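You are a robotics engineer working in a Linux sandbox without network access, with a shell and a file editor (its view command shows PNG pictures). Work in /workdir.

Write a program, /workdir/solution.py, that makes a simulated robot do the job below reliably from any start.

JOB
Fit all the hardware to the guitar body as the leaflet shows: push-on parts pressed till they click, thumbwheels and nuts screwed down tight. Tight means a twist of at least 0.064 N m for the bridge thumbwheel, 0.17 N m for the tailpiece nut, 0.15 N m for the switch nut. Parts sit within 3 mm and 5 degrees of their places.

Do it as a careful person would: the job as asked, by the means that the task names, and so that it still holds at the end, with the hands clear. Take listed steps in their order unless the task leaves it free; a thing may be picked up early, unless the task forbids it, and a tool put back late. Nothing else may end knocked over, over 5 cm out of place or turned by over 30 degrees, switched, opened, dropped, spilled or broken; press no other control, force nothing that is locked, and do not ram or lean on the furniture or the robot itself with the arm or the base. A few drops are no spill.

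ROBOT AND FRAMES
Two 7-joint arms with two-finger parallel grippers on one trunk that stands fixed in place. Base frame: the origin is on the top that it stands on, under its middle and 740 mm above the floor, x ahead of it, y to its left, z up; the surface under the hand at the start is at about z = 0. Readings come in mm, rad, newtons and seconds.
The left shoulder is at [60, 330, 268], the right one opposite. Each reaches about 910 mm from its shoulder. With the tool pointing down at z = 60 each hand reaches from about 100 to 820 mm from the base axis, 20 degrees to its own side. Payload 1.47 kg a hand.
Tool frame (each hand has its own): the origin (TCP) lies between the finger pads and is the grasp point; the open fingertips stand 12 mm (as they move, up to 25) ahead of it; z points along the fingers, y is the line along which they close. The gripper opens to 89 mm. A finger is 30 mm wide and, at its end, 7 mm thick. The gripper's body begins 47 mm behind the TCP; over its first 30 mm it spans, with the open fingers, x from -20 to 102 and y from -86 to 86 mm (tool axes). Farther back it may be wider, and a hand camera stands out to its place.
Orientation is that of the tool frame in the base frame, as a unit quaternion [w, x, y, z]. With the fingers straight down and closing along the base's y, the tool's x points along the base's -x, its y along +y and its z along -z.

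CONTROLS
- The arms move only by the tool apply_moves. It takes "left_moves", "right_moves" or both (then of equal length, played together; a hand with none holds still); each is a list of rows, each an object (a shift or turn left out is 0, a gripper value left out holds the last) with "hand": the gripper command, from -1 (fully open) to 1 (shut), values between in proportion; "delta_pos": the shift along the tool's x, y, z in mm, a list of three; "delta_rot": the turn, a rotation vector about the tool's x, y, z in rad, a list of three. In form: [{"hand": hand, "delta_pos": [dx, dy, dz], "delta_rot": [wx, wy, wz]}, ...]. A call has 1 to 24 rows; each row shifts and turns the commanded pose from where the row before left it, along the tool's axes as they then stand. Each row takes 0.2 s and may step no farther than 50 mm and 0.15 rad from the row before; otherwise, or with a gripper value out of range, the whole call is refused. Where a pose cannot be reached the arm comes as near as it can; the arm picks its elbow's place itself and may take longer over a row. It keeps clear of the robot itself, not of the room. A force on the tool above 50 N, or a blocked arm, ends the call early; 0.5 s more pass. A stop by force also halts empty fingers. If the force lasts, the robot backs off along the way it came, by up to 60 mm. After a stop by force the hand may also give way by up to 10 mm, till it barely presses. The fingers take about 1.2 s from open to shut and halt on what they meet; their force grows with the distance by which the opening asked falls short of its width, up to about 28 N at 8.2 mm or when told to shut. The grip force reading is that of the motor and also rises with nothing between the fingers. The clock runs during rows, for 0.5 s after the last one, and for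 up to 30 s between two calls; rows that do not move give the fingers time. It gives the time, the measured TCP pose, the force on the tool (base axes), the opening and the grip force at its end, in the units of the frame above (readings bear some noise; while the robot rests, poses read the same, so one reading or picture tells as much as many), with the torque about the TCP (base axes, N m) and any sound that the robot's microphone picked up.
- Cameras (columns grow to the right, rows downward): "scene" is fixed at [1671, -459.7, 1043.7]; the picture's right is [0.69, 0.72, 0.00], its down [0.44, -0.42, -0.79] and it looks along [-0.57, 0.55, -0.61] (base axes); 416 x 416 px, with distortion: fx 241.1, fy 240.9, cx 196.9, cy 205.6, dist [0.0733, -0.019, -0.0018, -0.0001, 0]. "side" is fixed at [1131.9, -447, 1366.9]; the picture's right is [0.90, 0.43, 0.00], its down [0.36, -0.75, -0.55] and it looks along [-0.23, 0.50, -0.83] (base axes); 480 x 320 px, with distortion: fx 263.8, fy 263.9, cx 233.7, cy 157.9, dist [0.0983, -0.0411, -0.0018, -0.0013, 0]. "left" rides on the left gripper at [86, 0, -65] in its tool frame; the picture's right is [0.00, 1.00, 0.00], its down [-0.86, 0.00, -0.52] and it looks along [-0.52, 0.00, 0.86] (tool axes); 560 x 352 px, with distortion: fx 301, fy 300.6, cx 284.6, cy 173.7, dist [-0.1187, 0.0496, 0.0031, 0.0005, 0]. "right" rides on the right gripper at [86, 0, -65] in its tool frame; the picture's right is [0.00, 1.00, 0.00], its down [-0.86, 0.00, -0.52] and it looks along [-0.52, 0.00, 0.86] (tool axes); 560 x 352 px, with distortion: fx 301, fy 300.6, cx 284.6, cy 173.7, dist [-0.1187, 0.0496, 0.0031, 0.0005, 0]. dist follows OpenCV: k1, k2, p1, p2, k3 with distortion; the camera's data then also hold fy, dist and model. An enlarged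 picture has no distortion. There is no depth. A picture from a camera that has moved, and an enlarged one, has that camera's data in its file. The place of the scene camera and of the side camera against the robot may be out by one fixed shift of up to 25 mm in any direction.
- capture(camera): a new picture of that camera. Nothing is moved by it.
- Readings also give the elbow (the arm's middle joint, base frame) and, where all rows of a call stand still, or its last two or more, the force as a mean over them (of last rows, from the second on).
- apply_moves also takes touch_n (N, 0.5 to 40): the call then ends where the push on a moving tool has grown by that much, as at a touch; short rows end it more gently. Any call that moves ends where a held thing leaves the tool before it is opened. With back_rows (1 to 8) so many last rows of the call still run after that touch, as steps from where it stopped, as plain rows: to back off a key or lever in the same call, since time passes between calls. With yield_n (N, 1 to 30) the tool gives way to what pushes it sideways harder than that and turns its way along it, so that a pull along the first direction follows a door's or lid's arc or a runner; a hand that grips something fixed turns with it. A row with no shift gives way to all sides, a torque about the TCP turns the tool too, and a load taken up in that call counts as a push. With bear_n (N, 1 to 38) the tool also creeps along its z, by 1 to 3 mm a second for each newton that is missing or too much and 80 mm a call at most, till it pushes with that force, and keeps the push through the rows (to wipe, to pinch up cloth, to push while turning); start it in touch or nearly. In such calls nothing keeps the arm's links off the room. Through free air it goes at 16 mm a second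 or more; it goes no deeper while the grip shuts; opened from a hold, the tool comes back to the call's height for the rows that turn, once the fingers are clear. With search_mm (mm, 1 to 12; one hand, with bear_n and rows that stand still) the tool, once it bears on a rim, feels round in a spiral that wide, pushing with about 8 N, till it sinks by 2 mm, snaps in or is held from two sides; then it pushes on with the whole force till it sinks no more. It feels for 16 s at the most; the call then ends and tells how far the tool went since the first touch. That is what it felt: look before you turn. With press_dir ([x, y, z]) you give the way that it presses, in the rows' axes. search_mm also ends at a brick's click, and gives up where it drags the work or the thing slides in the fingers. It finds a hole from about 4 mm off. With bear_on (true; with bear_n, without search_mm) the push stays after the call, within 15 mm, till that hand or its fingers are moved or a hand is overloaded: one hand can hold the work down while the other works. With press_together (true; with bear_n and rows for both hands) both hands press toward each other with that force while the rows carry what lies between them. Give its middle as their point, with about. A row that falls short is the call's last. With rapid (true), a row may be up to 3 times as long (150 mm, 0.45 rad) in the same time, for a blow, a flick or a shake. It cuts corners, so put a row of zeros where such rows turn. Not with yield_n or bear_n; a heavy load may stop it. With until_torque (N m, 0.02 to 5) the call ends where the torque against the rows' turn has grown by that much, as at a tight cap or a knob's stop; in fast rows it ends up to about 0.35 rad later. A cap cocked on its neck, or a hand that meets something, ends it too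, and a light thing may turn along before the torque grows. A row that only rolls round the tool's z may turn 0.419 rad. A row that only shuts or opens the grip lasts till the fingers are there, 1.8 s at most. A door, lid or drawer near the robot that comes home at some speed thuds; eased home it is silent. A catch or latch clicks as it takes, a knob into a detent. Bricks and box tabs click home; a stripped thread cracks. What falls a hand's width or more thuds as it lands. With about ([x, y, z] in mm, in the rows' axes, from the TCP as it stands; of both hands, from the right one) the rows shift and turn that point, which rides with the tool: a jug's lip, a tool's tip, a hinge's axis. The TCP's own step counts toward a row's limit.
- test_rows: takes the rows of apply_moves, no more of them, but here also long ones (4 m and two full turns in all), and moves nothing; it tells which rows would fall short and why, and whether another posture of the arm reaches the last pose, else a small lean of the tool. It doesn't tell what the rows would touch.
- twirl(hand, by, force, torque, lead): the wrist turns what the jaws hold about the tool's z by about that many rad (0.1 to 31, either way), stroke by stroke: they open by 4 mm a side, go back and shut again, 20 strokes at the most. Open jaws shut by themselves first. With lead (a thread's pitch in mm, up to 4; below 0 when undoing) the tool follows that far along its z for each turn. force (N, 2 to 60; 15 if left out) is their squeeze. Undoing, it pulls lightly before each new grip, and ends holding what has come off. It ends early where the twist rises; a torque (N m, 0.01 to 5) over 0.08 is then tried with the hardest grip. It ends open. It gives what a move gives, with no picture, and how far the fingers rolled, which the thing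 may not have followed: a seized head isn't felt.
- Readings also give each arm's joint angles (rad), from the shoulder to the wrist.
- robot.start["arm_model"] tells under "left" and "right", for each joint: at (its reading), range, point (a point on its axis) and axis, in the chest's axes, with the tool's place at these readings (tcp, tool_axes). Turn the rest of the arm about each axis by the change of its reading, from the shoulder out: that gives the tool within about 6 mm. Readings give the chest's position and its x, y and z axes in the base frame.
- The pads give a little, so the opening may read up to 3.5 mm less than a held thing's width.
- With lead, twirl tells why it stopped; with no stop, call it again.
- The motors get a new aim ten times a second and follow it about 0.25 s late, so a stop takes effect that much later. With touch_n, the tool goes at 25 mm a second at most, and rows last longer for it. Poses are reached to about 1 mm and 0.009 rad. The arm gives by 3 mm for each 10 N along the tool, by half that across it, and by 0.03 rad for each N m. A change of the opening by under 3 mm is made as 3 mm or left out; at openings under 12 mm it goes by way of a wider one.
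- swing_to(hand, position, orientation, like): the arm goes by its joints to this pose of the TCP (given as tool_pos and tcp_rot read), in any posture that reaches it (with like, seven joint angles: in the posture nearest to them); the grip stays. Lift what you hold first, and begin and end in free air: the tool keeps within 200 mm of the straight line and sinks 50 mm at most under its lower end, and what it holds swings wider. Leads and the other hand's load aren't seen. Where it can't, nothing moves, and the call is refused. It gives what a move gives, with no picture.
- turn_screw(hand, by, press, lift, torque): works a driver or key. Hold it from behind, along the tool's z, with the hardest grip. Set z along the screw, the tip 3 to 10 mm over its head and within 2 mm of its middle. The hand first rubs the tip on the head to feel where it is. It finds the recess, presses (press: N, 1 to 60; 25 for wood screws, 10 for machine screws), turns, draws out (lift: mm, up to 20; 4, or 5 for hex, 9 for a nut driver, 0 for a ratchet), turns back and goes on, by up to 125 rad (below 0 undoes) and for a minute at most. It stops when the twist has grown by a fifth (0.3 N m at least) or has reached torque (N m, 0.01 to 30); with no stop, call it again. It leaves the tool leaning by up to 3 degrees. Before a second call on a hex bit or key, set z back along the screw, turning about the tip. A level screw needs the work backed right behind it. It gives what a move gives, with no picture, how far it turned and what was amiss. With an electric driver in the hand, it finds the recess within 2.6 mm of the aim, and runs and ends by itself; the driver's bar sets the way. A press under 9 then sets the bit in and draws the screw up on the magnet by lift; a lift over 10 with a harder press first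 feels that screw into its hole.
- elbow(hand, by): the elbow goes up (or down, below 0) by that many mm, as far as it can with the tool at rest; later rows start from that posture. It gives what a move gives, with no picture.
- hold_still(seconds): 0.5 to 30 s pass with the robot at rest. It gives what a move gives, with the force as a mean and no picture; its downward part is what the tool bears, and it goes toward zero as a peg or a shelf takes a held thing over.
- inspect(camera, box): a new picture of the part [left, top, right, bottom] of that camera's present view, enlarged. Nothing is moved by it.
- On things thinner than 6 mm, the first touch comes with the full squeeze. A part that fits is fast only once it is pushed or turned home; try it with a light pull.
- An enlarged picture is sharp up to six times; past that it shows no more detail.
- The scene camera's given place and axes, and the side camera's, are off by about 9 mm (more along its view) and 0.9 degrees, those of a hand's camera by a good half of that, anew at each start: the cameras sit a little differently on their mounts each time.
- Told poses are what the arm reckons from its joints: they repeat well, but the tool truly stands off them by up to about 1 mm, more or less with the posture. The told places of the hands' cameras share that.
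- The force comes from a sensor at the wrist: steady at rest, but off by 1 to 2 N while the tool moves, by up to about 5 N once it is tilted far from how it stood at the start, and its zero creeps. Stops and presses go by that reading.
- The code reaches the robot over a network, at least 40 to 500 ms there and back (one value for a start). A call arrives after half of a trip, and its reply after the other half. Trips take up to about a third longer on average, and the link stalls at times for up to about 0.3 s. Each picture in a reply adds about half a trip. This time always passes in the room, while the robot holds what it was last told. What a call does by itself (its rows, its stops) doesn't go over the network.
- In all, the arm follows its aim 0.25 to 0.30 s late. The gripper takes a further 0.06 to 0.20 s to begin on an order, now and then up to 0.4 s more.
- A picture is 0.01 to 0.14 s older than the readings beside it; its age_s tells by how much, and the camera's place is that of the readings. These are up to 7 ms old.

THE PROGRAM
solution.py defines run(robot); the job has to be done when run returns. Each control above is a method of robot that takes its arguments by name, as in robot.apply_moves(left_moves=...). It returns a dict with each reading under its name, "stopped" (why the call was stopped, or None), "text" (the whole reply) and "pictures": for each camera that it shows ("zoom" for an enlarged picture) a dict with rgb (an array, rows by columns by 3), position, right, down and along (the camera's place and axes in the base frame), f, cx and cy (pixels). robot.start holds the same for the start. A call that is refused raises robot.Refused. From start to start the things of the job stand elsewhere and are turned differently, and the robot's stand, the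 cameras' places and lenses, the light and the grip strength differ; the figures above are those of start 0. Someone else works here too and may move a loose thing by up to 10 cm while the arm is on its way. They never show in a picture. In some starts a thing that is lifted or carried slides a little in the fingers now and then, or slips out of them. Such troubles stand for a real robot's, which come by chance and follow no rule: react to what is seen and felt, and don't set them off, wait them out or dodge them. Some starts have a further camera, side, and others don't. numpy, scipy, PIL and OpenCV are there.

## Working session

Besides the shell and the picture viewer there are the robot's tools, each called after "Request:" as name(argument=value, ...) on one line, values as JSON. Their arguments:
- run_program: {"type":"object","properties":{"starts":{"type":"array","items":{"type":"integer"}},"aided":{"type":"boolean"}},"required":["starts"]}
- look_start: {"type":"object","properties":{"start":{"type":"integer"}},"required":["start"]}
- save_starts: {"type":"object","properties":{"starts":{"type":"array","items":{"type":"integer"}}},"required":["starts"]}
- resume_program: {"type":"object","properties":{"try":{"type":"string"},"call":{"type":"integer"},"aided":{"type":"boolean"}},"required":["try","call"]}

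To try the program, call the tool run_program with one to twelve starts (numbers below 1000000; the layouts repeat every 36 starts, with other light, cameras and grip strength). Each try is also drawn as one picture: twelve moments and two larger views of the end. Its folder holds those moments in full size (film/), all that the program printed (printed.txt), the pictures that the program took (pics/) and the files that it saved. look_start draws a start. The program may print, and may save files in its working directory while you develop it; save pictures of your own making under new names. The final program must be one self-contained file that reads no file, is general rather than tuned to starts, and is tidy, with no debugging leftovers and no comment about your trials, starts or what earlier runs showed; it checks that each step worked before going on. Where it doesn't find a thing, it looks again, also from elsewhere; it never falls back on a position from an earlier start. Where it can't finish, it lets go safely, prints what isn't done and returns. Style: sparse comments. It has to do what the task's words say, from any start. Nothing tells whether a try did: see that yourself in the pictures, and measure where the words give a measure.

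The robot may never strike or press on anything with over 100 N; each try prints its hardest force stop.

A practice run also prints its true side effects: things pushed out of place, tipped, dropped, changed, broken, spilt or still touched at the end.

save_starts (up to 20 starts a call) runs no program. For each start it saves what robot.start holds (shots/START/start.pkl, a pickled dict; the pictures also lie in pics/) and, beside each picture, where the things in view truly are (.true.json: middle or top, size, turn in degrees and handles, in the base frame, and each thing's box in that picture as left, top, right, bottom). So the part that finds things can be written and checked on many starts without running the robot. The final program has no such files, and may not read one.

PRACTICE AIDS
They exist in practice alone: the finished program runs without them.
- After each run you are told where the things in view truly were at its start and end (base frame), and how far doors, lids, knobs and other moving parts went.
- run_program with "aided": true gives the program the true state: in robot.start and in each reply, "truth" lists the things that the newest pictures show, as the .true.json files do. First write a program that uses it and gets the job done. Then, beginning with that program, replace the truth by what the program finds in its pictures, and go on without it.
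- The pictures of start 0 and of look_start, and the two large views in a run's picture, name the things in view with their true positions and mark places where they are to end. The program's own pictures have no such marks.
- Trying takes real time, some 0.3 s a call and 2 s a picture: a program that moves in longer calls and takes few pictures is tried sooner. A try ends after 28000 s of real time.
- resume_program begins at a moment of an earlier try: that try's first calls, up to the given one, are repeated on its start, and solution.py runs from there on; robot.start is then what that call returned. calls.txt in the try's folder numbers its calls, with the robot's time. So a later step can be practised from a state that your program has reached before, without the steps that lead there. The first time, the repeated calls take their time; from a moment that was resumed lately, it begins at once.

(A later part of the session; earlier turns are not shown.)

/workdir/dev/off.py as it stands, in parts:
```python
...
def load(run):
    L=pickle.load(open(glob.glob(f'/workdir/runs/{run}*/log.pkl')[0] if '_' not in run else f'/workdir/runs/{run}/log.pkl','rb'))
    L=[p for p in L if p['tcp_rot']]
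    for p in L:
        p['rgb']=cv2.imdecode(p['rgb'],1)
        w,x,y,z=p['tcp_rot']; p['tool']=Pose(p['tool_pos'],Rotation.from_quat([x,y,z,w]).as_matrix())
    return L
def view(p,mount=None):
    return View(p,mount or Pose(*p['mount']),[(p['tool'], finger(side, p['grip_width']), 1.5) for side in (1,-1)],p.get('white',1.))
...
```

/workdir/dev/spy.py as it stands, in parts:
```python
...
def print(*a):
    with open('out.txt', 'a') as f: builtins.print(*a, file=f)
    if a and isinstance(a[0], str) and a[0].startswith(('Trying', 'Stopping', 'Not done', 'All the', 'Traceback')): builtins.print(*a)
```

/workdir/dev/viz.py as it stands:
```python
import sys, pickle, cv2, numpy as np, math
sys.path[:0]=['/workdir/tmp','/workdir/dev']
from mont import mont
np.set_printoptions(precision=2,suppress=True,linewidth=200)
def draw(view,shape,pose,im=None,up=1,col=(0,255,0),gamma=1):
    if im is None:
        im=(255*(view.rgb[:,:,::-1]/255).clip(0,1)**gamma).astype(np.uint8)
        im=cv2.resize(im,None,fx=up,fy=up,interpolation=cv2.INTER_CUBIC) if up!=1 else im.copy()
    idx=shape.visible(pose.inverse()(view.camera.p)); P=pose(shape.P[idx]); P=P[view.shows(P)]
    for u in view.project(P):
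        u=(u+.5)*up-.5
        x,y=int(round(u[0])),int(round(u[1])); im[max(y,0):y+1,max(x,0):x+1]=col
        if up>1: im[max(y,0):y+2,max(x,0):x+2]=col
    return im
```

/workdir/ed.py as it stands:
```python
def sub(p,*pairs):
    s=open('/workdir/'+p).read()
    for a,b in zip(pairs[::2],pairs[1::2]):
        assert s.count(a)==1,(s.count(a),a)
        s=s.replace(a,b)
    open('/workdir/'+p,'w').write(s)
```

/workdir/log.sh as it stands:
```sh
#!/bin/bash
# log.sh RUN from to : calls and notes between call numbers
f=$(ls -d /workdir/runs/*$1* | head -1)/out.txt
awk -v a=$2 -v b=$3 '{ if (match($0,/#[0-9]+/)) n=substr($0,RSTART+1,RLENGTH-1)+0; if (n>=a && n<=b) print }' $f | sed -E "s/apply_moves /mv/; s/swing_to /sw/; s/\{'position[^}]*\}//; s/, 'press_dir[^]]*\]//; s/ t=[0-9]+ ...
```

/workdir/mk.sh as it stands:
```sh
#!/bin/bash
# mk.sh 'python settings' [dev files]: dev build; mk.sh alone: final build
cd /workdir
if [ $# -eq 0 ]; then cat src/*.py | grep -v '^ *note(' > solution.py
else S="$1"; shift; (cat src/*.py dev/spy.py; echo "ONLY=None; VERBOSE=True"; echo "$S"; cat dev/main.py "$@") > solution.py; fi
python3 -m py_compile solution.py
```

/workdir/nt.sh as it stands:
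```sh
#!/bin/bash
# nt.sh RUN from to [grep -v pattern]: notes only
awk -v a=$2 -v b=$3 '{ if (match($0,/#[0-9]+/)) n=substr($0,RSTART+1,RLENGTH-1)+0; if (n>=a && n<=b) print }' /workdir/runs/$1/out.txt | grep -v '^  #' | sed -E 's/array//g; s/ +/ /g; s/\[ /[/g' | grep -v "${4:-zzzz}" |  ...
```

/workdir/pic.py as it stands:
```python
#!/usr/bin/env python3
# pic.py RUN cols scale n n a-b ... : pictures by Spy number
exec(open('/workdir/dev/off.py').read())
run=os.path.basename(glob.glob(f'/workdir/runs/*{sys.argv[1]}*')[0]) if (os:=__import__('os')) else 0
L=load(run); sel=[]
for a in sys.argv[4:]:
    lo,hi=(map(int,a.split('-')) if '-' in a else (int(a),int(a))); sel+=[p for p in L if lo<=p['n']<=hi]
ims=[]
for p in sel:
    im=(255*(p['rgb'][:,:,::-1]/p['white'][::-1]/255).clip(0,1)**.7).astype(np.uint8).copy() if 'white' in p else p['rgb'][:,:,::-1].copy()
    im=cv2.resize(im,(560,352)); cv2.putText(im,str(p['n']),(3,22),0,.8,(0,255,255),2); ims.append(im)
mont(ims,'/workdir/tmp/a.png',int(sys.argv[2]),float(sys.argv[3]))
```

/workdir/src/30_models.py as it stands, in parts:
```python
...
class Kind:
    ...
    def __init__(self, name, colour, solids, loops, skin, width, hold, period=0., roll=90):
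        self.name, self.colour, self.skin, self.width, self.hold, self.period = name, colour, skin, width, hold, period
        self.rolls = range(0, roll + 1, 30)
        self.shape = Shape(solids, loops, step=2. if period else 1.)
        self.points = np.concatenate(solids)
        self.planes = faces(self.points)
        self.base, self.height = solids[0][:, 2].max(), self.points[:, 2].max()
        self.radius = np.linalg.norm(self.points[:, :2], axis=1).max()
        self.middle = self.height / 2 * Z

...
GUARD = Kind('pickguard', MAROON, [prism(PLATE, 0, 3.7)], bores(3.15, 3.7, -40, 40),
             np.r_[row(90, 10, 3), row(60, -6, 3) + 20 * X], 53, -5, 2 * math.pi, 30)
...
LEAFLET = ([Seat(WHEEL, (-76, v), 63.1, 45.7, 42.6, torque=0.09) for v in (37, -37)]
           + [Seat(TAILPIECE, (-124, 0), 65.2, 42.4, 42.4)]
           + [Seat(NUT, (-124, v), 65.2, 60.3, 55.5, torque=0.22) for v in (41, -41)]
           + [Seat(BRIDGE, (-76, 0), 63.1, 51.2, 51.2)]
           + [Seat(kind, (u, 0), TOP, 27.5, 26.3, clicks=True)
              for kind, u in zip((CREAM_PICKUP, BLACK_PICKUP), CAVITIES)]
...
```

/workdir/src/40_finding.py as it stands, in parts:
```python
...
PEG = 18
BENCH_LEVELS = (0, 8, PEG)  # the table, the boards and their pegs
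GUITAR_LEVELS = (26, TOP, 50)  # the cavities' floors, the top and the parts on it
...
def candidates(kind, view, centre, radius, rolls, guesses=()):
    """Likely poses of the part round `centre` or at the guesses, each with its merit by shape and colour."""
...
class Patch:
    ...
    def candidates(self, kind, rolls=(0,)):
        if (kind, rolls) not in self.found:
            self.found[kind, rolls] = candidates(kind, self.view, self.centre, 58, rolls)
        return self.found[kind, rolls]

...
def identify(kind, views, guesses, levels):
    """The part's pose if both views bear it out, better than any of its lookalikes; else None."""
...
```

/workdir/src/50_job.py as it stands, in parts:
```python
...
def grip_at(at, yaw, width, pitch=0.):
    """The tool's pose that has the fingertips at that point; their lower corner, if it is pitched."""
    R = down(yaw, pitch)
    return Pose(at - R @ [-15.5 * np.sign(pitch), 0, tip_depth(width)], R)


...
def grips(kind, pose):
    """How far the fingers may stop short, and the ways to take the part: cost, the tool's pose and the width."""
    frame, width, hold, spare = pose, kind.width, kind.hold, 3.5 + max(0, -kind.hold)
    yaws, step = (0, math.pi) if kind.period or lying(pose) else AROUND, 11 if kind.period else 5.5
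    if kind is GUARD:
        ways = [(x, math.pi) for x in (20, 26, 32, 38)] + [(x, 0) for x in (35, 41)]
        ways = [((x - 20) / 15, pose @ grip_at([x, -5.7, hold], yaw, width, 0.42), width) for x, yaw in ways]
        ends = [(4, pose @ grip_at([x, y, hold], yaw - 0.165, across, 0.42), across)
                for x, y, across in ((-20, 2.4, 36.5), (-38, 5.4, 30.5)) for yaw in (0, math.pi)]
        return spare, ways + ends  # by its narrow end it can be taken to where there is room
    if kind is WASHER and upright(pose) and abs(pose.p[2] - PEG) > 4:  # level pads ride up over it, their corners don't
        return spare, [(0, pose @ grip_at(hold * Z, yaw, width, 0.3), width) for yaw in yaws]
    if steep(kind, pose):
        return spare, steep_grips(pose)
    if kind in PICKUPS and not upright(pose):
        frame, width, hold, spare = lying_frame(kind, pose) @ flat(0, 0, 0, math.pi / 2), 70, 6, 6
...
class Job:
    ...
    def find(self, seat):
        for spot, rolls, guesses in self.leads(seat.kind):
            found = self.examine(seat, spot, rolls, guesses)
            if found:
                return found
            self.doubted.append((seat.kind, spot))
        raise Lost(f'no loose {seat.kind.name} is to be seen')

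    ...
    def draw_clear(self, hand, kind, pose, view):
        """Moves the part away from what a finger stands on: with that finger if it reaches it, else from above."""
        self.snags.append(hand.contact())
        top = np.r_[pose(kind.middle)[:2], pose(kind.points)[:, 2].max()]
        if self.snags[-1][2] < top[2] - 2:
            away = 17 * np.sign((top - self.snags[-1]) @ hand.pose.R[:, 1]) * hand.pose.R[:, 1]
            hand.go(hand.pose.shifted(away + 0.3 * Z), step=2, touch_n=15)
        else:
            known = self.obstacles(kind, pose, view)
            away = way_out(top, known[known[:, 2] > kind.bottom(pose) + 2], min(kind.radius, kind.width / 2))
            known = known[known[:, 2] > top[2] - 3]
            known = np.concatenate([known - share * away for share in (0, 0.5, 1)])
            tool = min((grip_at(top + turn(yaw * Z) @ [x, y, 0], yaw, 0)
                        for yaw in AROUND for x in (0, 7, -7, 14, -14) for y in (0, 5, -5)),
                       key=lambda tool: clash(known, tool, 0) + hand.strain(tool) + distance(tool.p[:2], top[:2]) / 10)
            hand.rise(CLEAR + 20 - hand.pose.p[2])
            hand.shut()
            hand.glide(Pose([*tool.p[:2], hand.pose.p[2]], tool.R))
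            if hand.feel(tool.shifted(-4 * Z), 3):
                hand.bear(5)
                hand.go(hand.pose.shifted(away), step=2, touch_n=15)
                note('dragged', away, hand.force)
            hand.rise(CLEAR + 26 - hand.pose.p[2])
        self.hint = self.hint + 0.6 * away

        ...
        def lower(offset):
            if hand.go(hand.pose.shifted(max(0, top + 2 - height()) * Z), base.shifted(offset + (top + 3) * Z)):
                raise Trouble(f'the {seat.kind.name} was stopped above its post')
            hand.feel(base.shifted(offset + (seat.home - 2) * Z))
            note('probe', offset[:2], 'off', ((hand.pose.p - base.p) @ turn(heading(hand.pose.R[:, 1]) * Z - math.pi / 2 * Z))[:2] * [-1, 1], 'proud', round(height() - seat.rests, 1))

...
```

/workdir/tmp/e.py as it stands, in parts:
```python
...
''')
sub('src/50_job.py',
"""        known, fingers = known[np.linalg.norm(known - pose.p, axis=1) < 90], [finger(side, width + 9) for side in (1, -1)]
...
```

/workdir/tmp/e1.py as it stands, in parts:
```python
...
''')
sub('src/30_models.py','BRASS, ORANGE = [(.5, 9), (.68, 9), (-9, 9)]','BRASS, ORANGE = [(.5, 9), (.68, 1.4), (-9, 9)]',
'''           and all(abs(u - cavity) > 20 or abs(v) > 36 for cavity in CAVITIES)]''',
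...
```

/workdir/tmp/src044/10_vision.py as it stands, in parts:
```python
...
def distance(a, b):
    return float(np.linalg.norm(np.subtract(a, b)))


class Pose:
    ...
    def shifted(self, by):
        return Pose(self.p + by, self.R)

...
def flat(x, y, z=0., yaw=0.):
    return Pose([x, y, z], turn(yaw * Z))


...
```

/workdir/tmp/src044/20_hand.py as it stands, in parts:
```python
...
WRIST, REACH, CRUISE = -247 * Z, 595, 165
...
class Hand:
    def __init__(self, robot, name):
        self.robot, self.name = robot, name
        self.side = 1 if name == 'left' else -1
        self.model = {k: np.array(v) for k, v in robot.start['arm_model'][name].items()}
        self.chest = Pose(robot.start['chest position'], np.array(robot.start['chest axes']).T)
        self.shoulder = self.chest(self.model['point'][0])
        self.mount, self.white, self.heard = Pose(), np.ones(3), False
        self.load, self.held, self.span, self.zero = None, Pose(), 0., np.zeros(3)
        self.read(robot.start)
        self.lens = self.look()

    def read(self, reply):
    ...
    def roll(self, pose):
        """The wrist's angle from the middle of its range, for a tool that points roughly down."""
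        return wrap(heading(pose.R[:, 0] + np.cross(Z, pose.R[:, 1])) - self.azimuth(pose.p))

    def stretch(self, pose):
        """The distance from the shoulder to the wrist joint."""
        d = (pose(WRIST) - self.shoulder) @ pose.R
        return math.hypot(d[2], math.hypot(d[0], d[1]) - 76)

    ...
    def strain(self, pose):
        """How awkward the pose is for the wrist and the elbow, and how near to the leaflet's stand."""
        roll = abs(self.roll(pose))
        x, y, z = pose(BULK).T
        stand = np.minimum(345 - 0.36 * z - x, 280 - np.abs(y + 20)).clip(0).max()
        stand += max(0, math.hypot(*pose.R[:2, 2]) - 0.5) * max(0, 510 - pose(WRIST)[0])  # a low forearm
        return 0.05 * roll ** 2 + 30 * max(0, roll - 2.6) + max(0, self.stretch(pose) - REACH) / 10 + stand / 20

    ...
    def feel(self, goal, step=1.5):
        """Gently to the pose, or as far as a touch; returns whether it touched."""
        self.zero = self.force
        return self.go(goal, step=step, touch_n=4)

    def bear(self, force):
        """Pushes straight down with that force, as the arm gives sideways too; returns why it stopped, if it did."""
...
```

View /workdir/tmp/a.png

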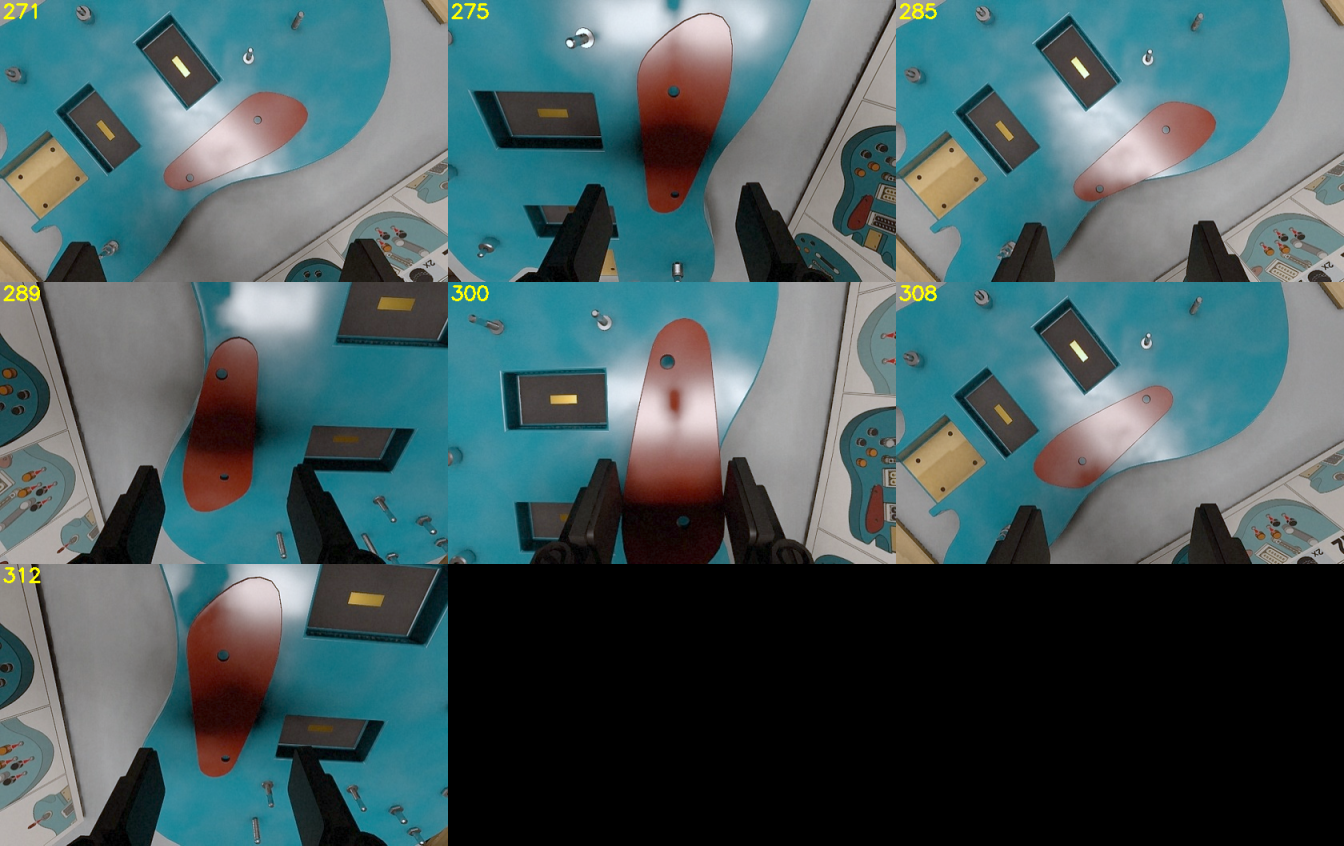

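```bash
cd /workdir && cat tmp/t306.py | head -20; cat dev/off.py | head -30; ls shots | wc -l; ls shots | head -50 | tr '\n' ' '; python3 -c "
import json,glob
f=sorted(glob.glob('shots/1/pics/*true.json'))[0]; d=json.load(open(f)); print(type(d)); 
for t in (d if isinstance(d,list) else d.get('things',d))[:30]:
    if 'guard' in str(t).lower() or 'guitar' in str(t.get('name','')).lower(): print(t)
"
```

```text
exec(open('/workdir/dev/off.py').read())
np.set_printoptions(precision=2, suppress=True)
def note(*a): print('   ',*a)
sh=lambda r,k=5:[(round(m,2),p(RING.middle).round(),round(math.degrees(math.acos(p.R[2,2])))) for m,p in r[:k]]
for run,n,c in (('045_start305',330,[537,-314,8]),('045_start305',347,[537,-320,8]),('045_start303',226,[523,-317,8]),('045_start301',116,[477,-223,8]),('045_start301',139,[502,-222,8]),('045_start306',235,[552,-315,8])):
    L={p['n']:p for p in load(run)}
    a=max(k for k in L if k<n)
    r=candidates(RING,view(L[a]),np.array(c,float),25,RING.rolls)
    g=[p for m,p in r if m>max(.3,r[0][0]-.25) and distance(p(RING.middle)[:2],r[0][1](RING.middle)[:2])<10][:6]; print(run,a,n,sh(r,3))
    if g: identify(RING,[view(L[a]),view(L[n])],g,BENCH_LEVELS+GUITAR_LEVELS)
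import sys, glob, pickle, time; sys.path[:0]=['/workdir/dev','/workdir/tmp']
for f in sorted(glob.glob('/workdir/src/*.py')): exec(compile(open(f).read(),f,'exec'))
from viz import *
def load(run):
    L=pickle.load(open(glob.glob(f'/workdir/runs/{run}*/log.pkl')[0] if '_' not in run else f'/workdir/runs/{run}/log.pkl','rb'))
    L=[p for p in L if p['tcp_rot']]
    for p in L:
        p['rgb']=cv2.imdecode(p['rgb'],1)
        w,x,y,z=p['tcp_rot']; p['tool']=Pose(p['tool_pos'],Rotation.from_quat([x,y,z,w]).as_matrix())
    return L
def view(p,mount=None):
    return View(p,mount or Pose(*p['mount']),[(p['tool'], finger(side, p['grip_width']), 1.5) for side in (1,-1)],p.get('white',1.))
SURVEY=['016_start14']+[f'017_start{s}' for s in (4,9,13,22,27,65,108)]
def cal2(run,h):
    c=pickle.load(open('/workdir/tmp/cal2.pkl','rb'))[run,h]; return Pose(*c[:2]),Pose(*c[2:])
KINDS={'saddle bridge':BRIDGE,'tailpiece':TAILPIECE,'switch washer':WASHER,'black pickup':BLACK_PICKUP,'cream pickup':CREAM_PICKUP,'pickup ring':RING,'bridge thumbwheel':WHEEL,'tailpiece nut':NUT,'volume knob':ORANGE_KNOB,'tone knob':BLACK_KNOB,'switch nut':COLLAR,'switch tip':TIP,'pickguard':GUARD}
def things(L):
    T=[]
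    for p in L:
        t=p['truth'] or []
        for o in (t['things'] if isinstance(t,dict) else t):
            if not any(o['name']==q['name'] and distance(o['centre'],q['centre'])<5 for q in T): T.append(o)
    return T
PAIRS=['018_start63']+[f'019_start{s}' for s in (59,36,52,48,43,44)]
def small(p,c,lim=4.):
    v=view(p); s=lim/v.scale(np.array(c,float))
    if s>=1: return v
    q=dict(p); H,W=p['rgb'].shape[:2]; w,h=round(W*s),round(H*s); sx,sy=w/W,h/H
    q['rgb']=cv2.resize(p['rgb'],(w,h),interpolation=cv2.INTER_AREA); q['f']=p['f']*sx; q['fy']=p.get('fy',p['f'])*sy; q['cx']=(p['cx']+.5)*sx-.5; q['cy']=(p['cy']+.5)*sy-.5
    return view(q)
36
0 1 10 11 12 13 14 15 16 17 18 19 2 20 21 22 23 24 25 26 27 28 29 3 30 31 32 33 34 35 4 5 6 7 8 9 <class 'dict'>
{'name': 'guitar body', 'centre': [504.0, 33.0, 35.0], 'size': [421.0, 307.0, 70.0], 'yaw': 93.0, 'tilt': 0, 'foot_top_z': [0.0, 70.0], 'box': [-3, 35, 216, 251]}
```

```bash
cd /workdir && grep -an 'upper arm' runs/044_start307/out.txt | head -3 | cut -c1-330; ./log.sh 044_start307 440 462 | cut -c1-130
```

```text
542:  #488 t=1223 apply_moves r {'touch_n': 4} p=[632.5, 138.9, 78.4] F=[0.0, -0.5, -0.1] Mz=0.02 w=53.4 g=27.3 e=392/0.1 STOP:row 7 touch ['the right upper arm leant on something, up to 6 N']
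544:  #489 t=1224 apply_moves r  p=[627.8, 138.7, 83.3] F=[0.4, -0.5, -1.0] Mz=0.02 w=53.4 g=28.0 e=400/0.1  ['the right upper arm leant on something, up to 9 N']
548:  #492 t=1230 apply_moves r  p=[627.4, 139.7, 73.3] F=[0.3, -0.4, -1.0] Mz=0.01 w=60.5 g=0.1 e=394/0.1  ['the right upper arm leant on something, up to 6 N']
#440 identify pickguard 0.86 [] [ 416.83 -331.63 19.85] tilt 0.0
#440 grip own 0.0 crowd 0.45 clash 0.0 strain 0.12 roll 1.54
 #441 mvr p=[416.7,-332.1,114.2] F=[0.4,-0.6,-0.7] w=59.7 
 #442 mvr p=[421.4,-306.0,113.7] F=[0.1,-0.6,-0.8] w=59.7 
 #443 mvr p=[421.0,-306.6,74.4] F=[0.6,-1.2,-0.9] w=59.7 
 #444 mvr T p=[422.5,-306.7,38.9] F=[0.4,-0.5,-0.9] w=59.7 
 #445 mvr p=[422.2,-306.8,39.0] F=[0.4,-0.4,-0.7] w=52.3 g=27.4 
 #446 mvr p=[421.6,-306.1,109.4] F=[0.2,-0.4,-1.1] w=52.3 g=27.8 
 #447 mvr p=[481.4,-183.6,108.6] F=[0.4,-0.6,-0.9] w=18.7 g=1.2 STOP:row 4 the held thing left the tool 
Trying again: the right hand was stopped on its way (stopped in row 4 (right hand): the held thing left the tool; the commanded po
 #448 mvr p=[481.4,-183.7,108.8] F=[0.4,-0.6,-1.0] w=26.1 
 #449 mvr p=[481.4,-183.8,114.1] F=[0.2,-0.4,-0.9] w=26.1 
 #450 mvr p=[481.5,-183.6,165.2] F=[0.7,-0.1,-1.0] w=26.1 
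 #451 swr p=[427.0,-222.4,169.2] F=[0.2,-0.4,-0.5] w=26.1 
#452 above [(0.24,([ 453.,-210.,23.])),(0.19,([ 457.,-229.,20.])),(0.15,([ 462.,-205.,24.]))]
 #453 swr p=[357.9,-359.8,310.0] F=[0.3,-0.1,-0.7] w=26.1 
#455 lead pickguard [ 446.5 -268.68 5.66] 1.09
 #456 swr p=[395.9,-276.7,171.1] F=[0.1,-0.2,-0.3] w=26.1 
#457 above [(0.84,([ 446.,-268.,10.])),(0.81,([ 446.,-268.,7.])),(0.81,([ 446.,-268.,8.]))]
#457 grip own 0.0 crowd 0.79 clash 0.0 strain 0.1 roll 1.44
 #458 mvr p=[396.0,-276.7,171.2] F=[0.2,-0.2,-0.3] w=62.8 
 #459 swr p=[446.1,-267.9,164.6] F=[0.3,-0.3,-0.9] w=62.8 
 #460 mvr p=[446.8,-267.7,114.4] F=[0.4,-0.1,-0.7] w=62.8 
#461 identify pickguard 0.88 [] [ 446.1 -266.59 13.78] tilt 0.15
#461 grip own 0.0 crowd 0.81 clash 0.0 strain 0.11 roll 1.46
 #462 mvr p=[446.9,-268.1,114.1] F=[0.2,-0.5,-0.7] w=60.1 
```

```bash
cd /workdir && export OMP_NUM_THREADS=1 && cat > tmp/tg.py <<'E'
exec(open('/workdir/dev/off.py').read())
import re
np.set_printoptions(precision=1, suppress=True)
def note(*a): pass
rows=[]
for d in sorted(glob.glob('/workdir/runs/0[34]*_start*')):
    try: t=open(d+'/out.txt',errors='ignore').read()
    except: continue
    i=t.find('== pickguard')
    if i<0: continue
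    j=t.find('== switch washer',i)
    seg=t[i:j]
    g=re.findall(r'guitar \[\s*(\S+)\s+(\S+)\s+(\S+?)\s*\] (\S+) support',seg)
    p=re.findall(r'identify pickguard \S+ \[\] \[\s*(\S+)\s+(\S+)',seg)
    if not g or not p: continue
    G=flat(float(g[0][0]),float(g[0][1]),0,math.radians(float(g[0][3])))
    s=int(d.split('start')[1])
    st=pickle.load(open(f'/workdir/shots/{s%36}/start.pkl','rb'))
    out=[]
    for name in ('right','left'):
        h=Hand.__new__(Hand); m=st['arm_model'][name]; h.shoulder=Pose(st['chest position'],np.array(st['chest axes']).T)(np.array(m['point'][0]))
        for x,yaw in ((20,math.pi),(35,0)):
            tool=G@LEAFLET[10].pose@grip_at([x,-5.7,-5],yaw,53,0.42)
            out.append(f'{h.stretch(tool)-REACH:5.0f}/{h.roll(tool):4.1f}/{h.strain(tool):4.1f}')
    lean=re.findall(r'leant on something, up to (\d+)',seg)
    rows.append((s%36,s,G(LEAFLET[10].pose.p)[:2].round(),round(float(g[0][3])),p[0][1],out,max(map(int,lean),default='')))
seen=set()
for r in sorted(rows,key=lambda r:(r[0],-int(r[6] or 0))):
    if r[0] in seen and not r[6]: continue
    seen.add(r[0]); print(*r[:5],'|'.join(r[5]),r[6])
E
python3 tmp/tg.py
```

```text
0 216 [614.  20.] 92 -369.01   -44/ 1.0/ 0.1|   67/-2.1/ 6.9|   15/ 2.1/ 1.7|  -87/-1.1/ 0.1 
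1 217 [578.  88.] 93 -320.07   -40/ 0.9/ 0.0|   88/-2.2/ 9.0|  -51/ 2.0/ 0.2| -141/-1.1/ 0.1 
2 182 [587.  73.] 87 -318.65   -46/ 0.9/ 0.0|   92/-2.3/ 9.5|  -42/ 1.9/ 0.2| -117/-1.2/ 0.1 
3 219 [590.  86.] 94 -320.82   -29/ 1.0/ 0.0|   93/-2.2/ 9.6|  -39/ 2.0/ 0.2| -131/-1.1/ 0.1 
5 221 [588.  82.] 86 -319.16   -42/ 0.8/ 0.0|  101/-2.3/10.3|  -48/ 1.9/ 0.2| -116/-1.2/ 0.1 
6 150 [616. -37.] 87 -419.18   -71/ 1.0/ 0.0|   43/-2.2/ 4.6|   44/ 2.1/ 4.7|  -53/-1.1/ 0.1 
7 151 [592.  82.] 88 -319.37   -36/ 0.9/ 0.0|  101/-2.3/10.4|  -42/ 1.9/ 0.2| -116/-1.2/ 0.1 
9 225 [617. -32.] 84 -418.71   -71/ 1.0/ 0.0|   51/-2.2/ 5.3|   39/ 2.0/ 4.1|  -49/-1.1/ 0.1 
10 154 [599.  -8.] 91 -418.83   -71/ 1.0/ 0.1|   41/-2.1/ 4.3|   18/ 2.1/ 2.0|  -88/-1.0/ 0.1 
11 155 [599. -15.] 89 -418.94   -75/ 1.0/ 0.1|   38/-2.1/ 4.0|   21/ 2.1/ 2.3|  -84/-1.1/ 0.1 
12 156 [587.  69.] 87 -319.36   -49/ 0.8/ 0.0|   91/-2.3/ 9.3|  -41/ 1.9/ 0.2| -114/-1.2/ 0.1 
13 193 [592.  78.] 90 -319.23   -37/ 0.9/ 0.0|   95/-2.3/ 9.8|  -38/ 2.0/ 0.2| -119/-1.2/ 0.1 
14 230 [618.  74.] 88 -318.81   -19/ 0.9/ 0.0|  115/-2.3/11.8|  -16/ 1.9/ 0.2|  -87/-1.2/ 0.1 
15 159 [588. -27.] 84 -416.15   -96/ 0.9/ 0.0|   30/-2.2/ 3.3|   14/ 2.0/ 1.6|  -78/-1.1/ 0.1 
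16 232 [594.  21.] 90 -368.85   -63/ 1.0/ 0.0|   58/-2.2/ 6.1|   -5/ 2.0/ 0.2| -100/-1.1/ 0.1 
17 161 [597. -12.] 95 -420.43   -69/ 1.1/ 0.1|   28/-2.1/ 3.0|   23/ 2.2/ 2.6|  -98/-1.0/ 0.0 
18 234 [603. -18.] 88 -413.63   -75/ 1.0/ 0.0|   42/-2.2/ 4.5|   24/ 2.1/ 2.6|  -75/-1.1/ 0.1 
19 163 [621.  95.] 89 -332.24    -4/ 0.9/ 0.0|  129/-2.3/13.1|  -23/ 1.9/ 0.2|  -92/-1.2/ 0.1 14
19 307 [621.  96.] 89 -331.63    -3/ 0.9/ 0.0|  129/-2.3/13.2|  -23/ 1.9/ 0.2|  -93/-1.2/ 0.1 9
20 164 [596.  82.] 88 -322.02   -34/ 0.9/ 0.0|  103/-2.3/10.6|  -39/ 1.9/ 0.2| -112/-1.2/ 0.1 
21 129 [615. -14.] 89 -207.96   -60/ 1.0/ 0.1|   51/-2.1/ 5.4|   32/ 2.1/ 3.4|  -69/-1.1/ 0.1 
22 310 [604. -28.] 90 -419.23   -76/ 1.0/ 0.1|   33/-2.1/ 3.5|   33/ 2.1/ 3.5|  -74/-1.0/ 0.1 
23 203 [592. -25.] 90 -419.52   -85/ 1.0/ 0.1|   27/-2.1/ 2.9|   22/ 2.1/ 2.4|  -86/-1.0/ 0.1 
24 168 [605. -16.] 87 -419.88   -73/ 1.0/ 0.0|   46/-2.2/ 4.9|   23/ 2.0/ 2.5|  -72/-1.1/ 0.1 
25 169 [600.  91.] 89 -319.17   -24/ 0.9/ 0.0|  111/-2.3/11.4|  -39/ 1.9/ 0.2| -112/-1.2/ 0.1 
27 207 [603.  -9.] 93 -415.66   -64/ 1.1/ 0.1|   38/-2.1/ 4.0|   24/ 2.2/ 2.7|  -90/-1.0/ 0.0 
29 209 [610.  77.] 88 -326.71   -24/ 0.9/ 0.0|  110/-2.3/11.3|  -24/ 1.9/ 0.2|  -97/-1.2/ 0.1 
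31 211 [585.  29.] 89 -369.22   -68/ 0.9/ 0.0|   57/-2.2/ 6.0|  -17/ 2.0/ 0.2| -111/-1.1/ 0.1 
32 212 [605.  68.] 85 -318.71   -36/ 0.8/ 0.0|  106/-2.3/10.9|  -28/ 1.9/ 0.2|  -92/-1.3/ 0.1 
33 177 [601. -15.] 89 -415.57   -74/ 1.0/ 0.0|   41/-2.2/ 4.3|   21/ 2.1/ 2.4|  -81/-1.1/ 0.1 
35 179 [607.  75.] 92 -325.2   -24/ 0.9/ 0.0|  101/-2.2/10.4|  -22/ 2.0/ 0.2| -107/-1.2/ 0.1 
```

```bash
cd /workdir && ./nt.sh 046_start309 73 100 | head -14; ./nt.sh 046_start310 74 135 | head -24; ./pic.py 046_start309 3 0.8 3 76-90 && cp tmp/a.png tmp/b.png && ./pic.py 046_start310 3 0.8 3 76-90 && python3 -c "
import cv2,numpy as np
a,b=cv2.imread('tmp/a.png'),cv2.imread('tmp/b.png'); cv2.imwrite('tmp/a.png',np.vstack([b,a]))"
```

```text
#73 DROPPED pickguard [467.87 -274.27 0. ] 10.0
#78 above [(0.15, ([488., -255., 50.])), (0.1, ([488., -246., 59.])), (0.1, ([472., -210., 63.]))]
#81 lead pickguard [456.37 -304.25 5.47] 0.78
#83 above [(0.55, ([462., -303., 24.])), (0.5, ([461., -303., 21.])), (0.48, ([461., -303., 20.]))]
#83 grip own 4 crowd 0.01 clash 0.0 strain 0.0 roll -0.09
#87 identify pickguard 0.38 [] [462.93 -303.13 9.85] tilt 0.0
#87 grip own 1.4 crowd 1.53 clash 0.0 strain 0.0 roll 0.28
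#90 identify pickguard 0.37 [] [481.57 -300.99 25.78] tilt 0.23
#99 find guitar [539.17 -64.52 0. ] 0.87
#74 DROPPED pickguard [521.84 -292.58 0. ] 3.9
#79 above [(0.1, ([521., -228., 59.])), (0.1, ([538., -251., 59.])), (0.09, ([549., -251., 59.]))]
#88 lead pickguard [535.36 -520.46 2.67] 0.34
#91 above [(0.15, ([538., -516., 7.])), (0.14, ([536., -516., 3.])), (0.1, ([537., -516., 8.]))]
#93 find guitar [526.4 -79.37 0. ] 0.87
#112 lead pickguard [514.98 -300. 0.28] 0.51
#115 above [(0.38, ([514., -301., 5.])), (0.35, ([513., -301., -0.])), (0.35, ([516., -299., 22.]))]
#115 grip own 0.0 crowd 0.12 clash 10.13 strain 0.0 roll 0.22
#119 identify pickguard 0.33 [] [514.67 -301.07 1.85] tilt 0.0
#119 grip own 1.0 crowd 1.19 clash 10.06 strain 1.52 roll 0.13
#122 identify pickguard 0.31 [] [526.92 -301.85 35.95] tilt 0.99
#122 lead pickguard [417.5 -400. 8. ] 0.45
#125 above [(0.17, ([404., -402., 25.])), (0.13, ([442., -376., 25.])), (0.13, ([441., -393., 29.]))]
#125 lead pickguard [515.08 -321.94 4.04] 0.35
#127 above [(0.39, ([518., -298., 9.])), (0.33, ([519., -308., 25.])), (0.3, ([532., -304., 28.]))]
#127 grip own 0.0 crowd 0.16 clash 9.68 strain 0.0 roll 0.15
#131 identify pickguard 0.61 [] [514.27 -305.84 19.31] tilt 1.02
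#131 lead pickguard [535.74 -304.58 51.42] 0.34
#134 above [(0.3, ([529., -299., 38.])), (0.29, ([539., -299., 2.])), (0.29, ([536., -300., 18.]))]
```

View /workdir/tmp/a.png

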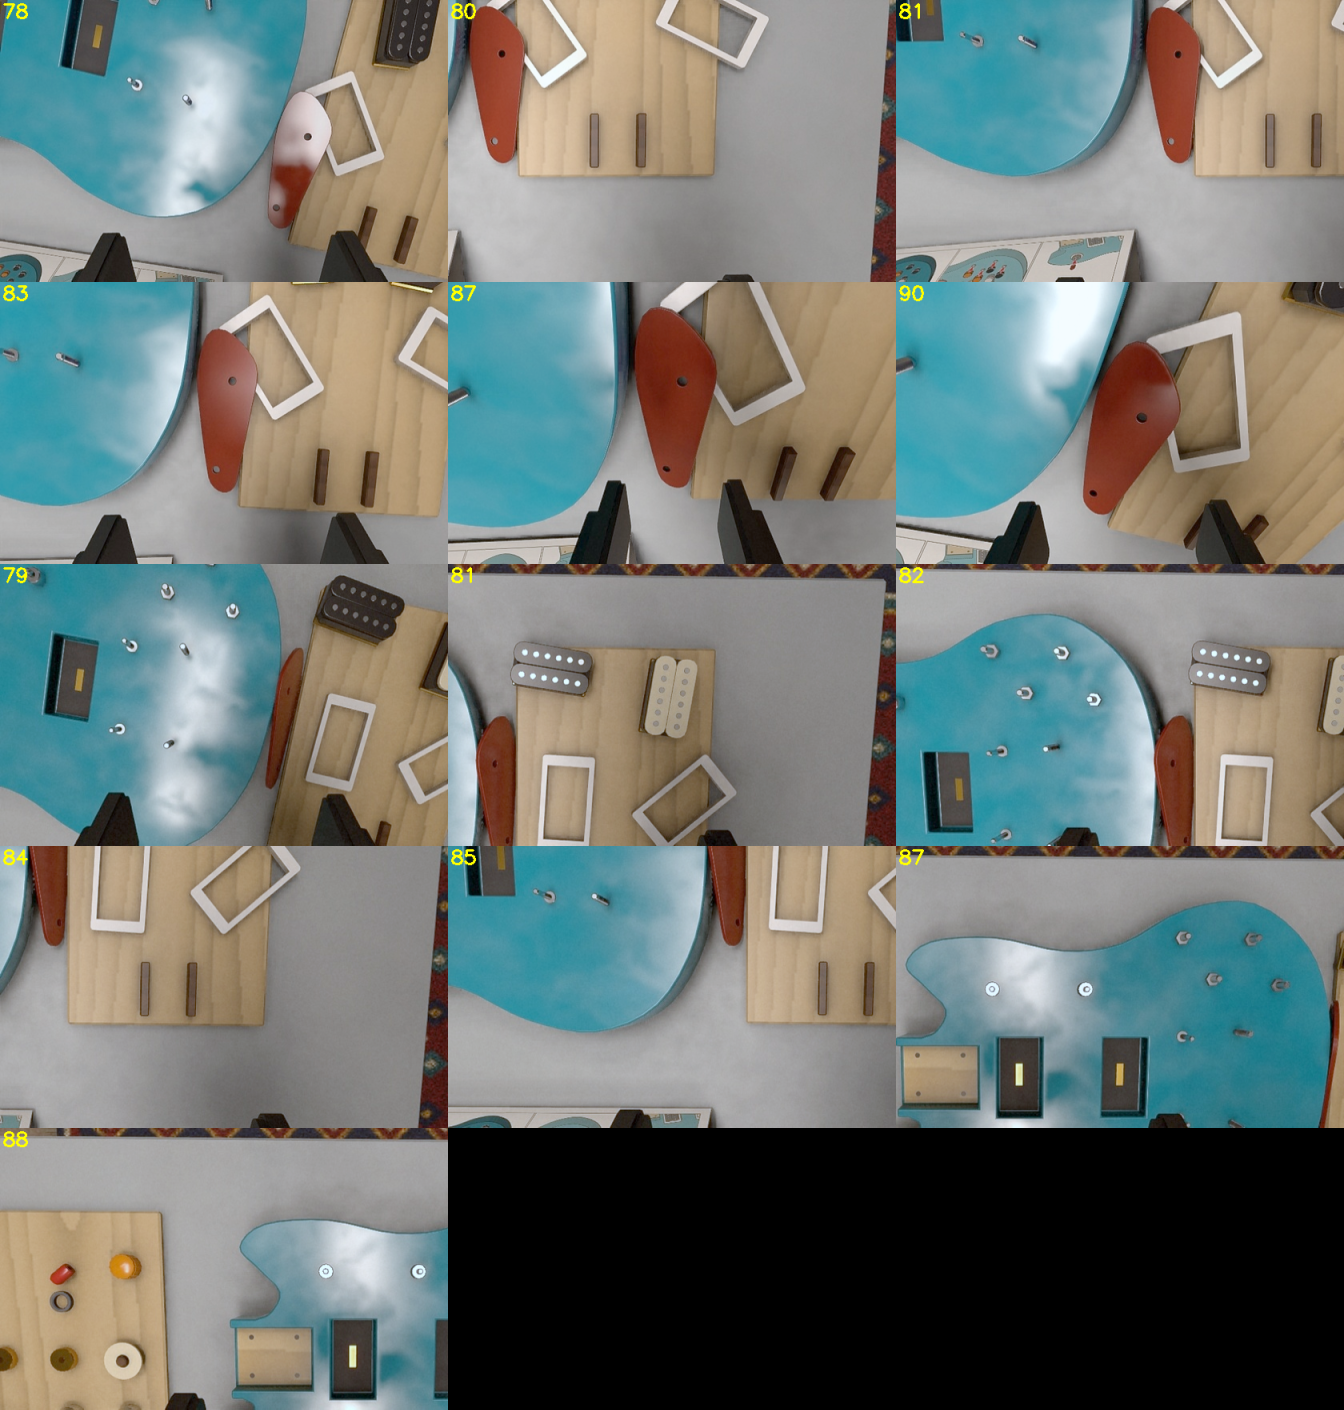

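```bash
cd /workdir && export OMP_NUM_THREADS=1 && cat > tmp/t309.py <<'E'
exec(open('/workdir/dev/off.py').read())
np.set_printoptions(precision=2, suppress=True)
def note(*a): print('   ',*a)
K=GUARD
sh=lambda r,k=5:[(round(m,2),p(K.middle).round(),p.R[2].round(2)) for m,p in r[:k]]
for rolls in ((0,30),(-30,0,30),(-60,-30,0,30,60)):
  print(rolls)
  for run,a,n,c in (('046_start309',83,87,[456,-304,5]),('046_start310',127,131,[515,-310,4]),('046_start310',115,119,[515,-300,0]),('046_start308',227,231,[420,-180,8])):
    L={p['n']:p for p in load(run)}
    r=candidates(K,view(L[a]),np.array(c,float),25,rolls)
    g=[p for m,p in r if m>max(.3,r[0][0]-.25) and distance(p(K.middle)[:2],r[0][1](K.middle)[:2])<10][:6]; print(run,a,n,sh(r,2))
    if g:
        p=identify(K,[view(L[a]),view(L[n])],g,BENCH_LEVELS+GUITAR_LEVELS)
        if p: print('     ',p.R[2])
E
python3 tmp/t309.py
```

```text
(0, 30)
046_start309 83 87 [(0.55, array([ 462., -303.,   24.]), array([-0.  ,  0.25,  0.97])), (0.47, array([ 462., -303.,   20.]), array([0., 0., 1.]))]
    identify pickguard 0.35 [] [ 459.38 -301.79    9.85] tilt 0.0
046_start310 127 131 [(0.36, array([ 529., -284.,   17.]), array([-0.  ,  0.41,  0.91])), (0.35, array([ 532., -304.,   28.]), array([-0.  ,  0.62,  0.79]))]
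    identify pickguard 0.3 [] [ 527.53 -282.73   14.55] tilt 0.62
046_start310 115 119 [(0.33, array([ 531., -302.,   27.]), array([-0.01,  0.66,  0.75])), (0.31, array([ 495., -302.,   22.]), array([0.  , 0.63, 0.77]))]
    identify pickguard 0.27 [] [ 532.66 -303.69   27.65] tilt 0.85
046_start308 227 231 [(0.76, array([ 422., -183.,   18.]), array([0.  , 0.58, 0.82])), (0.52, array([ 421., -182.,    7.]), array([0., 0., 1.]))]
    identify pickguard 0.85 [] [ 419.92 -182.94   14.03] tilt 0.61
      [0.16 0.55 0.82]
(-30, 0, 30)
046_start309 83 87 [(0.55, array([ 462., -303.,   24.]), array([-0.  ,  0.25,  0.97])), (0.51, array([ 460., -303.,   21.]), array([ 0.  , -0.35,  0.94]))]
    identify pickguard 0.42 [] [ 458.36 -302.97   13.14] tilt 0.32
046_start310 127 131 [(0.47, array([ 514., -302.,   13.]), array([-0.  , -0.58,  0.81])), (0.39, array([ 515., -286.,   17.]), array([-0.  , -0.46,  0.89]))]
    identify pickguard 0.45 [] [ 516.41 -306.97   20.05] tilt 0.94
046_start310 115 119 [(0.5, array([ 513., -302.,   14.]), array([-0.  , -0.68,  0.74])), (0.39, array([ 518., -284.,   15.]), array([ 0.  , -0.57,  0.82]))]
    identify pickguard 0.39 [] [ 517.7  -302.94    8.1 ] tilt 0.96
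046_start308 227 231 [(0.76, array([ 422., -183.,   18.]), array([0.  , 0.58, 0.82])), (0.7, array([ 420., -181.,    8.]), array([-0.  , -0.54,  0.84]))]
    identify pickguard 0.85 [] [ 419.92 -182.94   14.03] tilt 0.61
      [0.16 0.55 0.82]
(-60, -30, 0, 30, 60)
046_start309 83 87 [(0.55, array([ 462., -303.,   24.]), array([-0.  ,  0.25,  0.97])), (0.51, array([ 460., -303.,   21.]), array([ 0.  , -0.35,  0.94]))]
    identify pickguard 0.42 [] [ 458.36 -302.97   13.14] tilt 0.32
046_start310 127 131 [(0.47, array([ 514., -302.,   13.]), array([-0.  , -0.58,  0.81])), (0.45, array([ 519., -306.,   26.]), array([-0.  ,  0.85,  0.53]))]
    identify pickguard 0.58 [] [ 514.21 -305.82   19.28] tilt 1.02
046_start310 115 119 [(0.5, array([ 513., -302.,   14.]), array([-0.  , -0.68,  0.74])), (0.39, array([ 518., -284.,   15.]), array([ 0.  , -0.57,  0.82]))]
    identify pickguard 0.57 [] [ 514.2  -305.94   19.24] tilt 1.02
046_start308 227 231 [(0.76, array([ 422., -183.,   18.]), array([0.  , 0.58, 0.82])), (0.7, array([ 420., -181.,    8.]), array([-0.  , -0.54,  0.84]))]
    identify pickguard 0.85 [] [ 419.92 -182.94   14.03] tilt 0.61
      [0.16 0.55 0.82]
```

```bash
cd /workdir && python3 - <<'E'
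from ed import sub
sub('src/50_job.py', """        ways = [(x, math.pi) for x in (20, 26, 32, 38)] + [(x, 0) for x in (35, 41)]
        ways = [((x - 20) / 15, pose @ grip_at([x, -5.7, hold], yaw, width, 0.42), width) for x, yaw in ways]
""", """        first = 20 if abs(pose.p[2] - PEG) < 4 else 32  # off its rails only the pads' corners meet its widest part
        ways = [(x, math.pi) for x in range(first, 39, 6)] + [(x, 0) for x in (35, 41)]
        ways = [((x - first) / 15, pose @ grip_at([x, -5.7, hold], yaw, width, 0.42), width) for x, yaw in ways]
""", """            if hand.feel(tool.shifted(-4 * Z), 3):
                hand.bear(5)""", """            if hand.feel(tool.shifted((pose(kind.middle)[2] - 3 - top[2]) * Z), 3):
                hand.bear(5)""")
sub('src/30_models.py', "self.rolls = range(0, roll + 1, 30)", "self.rolls = range(-roll * (period > math.pi), roll + 1, 30)")
E
cat dev/main.py | head -40; cat > dev/relay.py <<'E'

_Job5 = Job
class Job(_Job5):
    relayed = 0
    def can_fit(s, hand, seat):
        if seat.kind is GUARD and not s.relayed:
            s.relayed = 1
            return False
        return _Job5.can_fit(s, hand, seat)
_run6 = run
def run(robot):
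    _run6(robot)
    raise SystemError('harness: not a solution')
E
./mk.sh 'ONLY=[6,7,8,9,10]' dev/relay.py
```

```text
import traceback
_Job, _run = Job, run
class Job(_Job):
    def __init__(s, robot):
        _Job.__init__(s, robot); HANDS.update({h.name: h for h in s.hands})
    def work(s, seats):
        _Job.work(s, [seats[i] for i in ONLY] if ONLY else seats)
def run(robot):
    spy = Spy(robot, VERBOSE)
    try: _run(spy)
    except Exception: print(traceback.format_exc())
    finally: dump()
```

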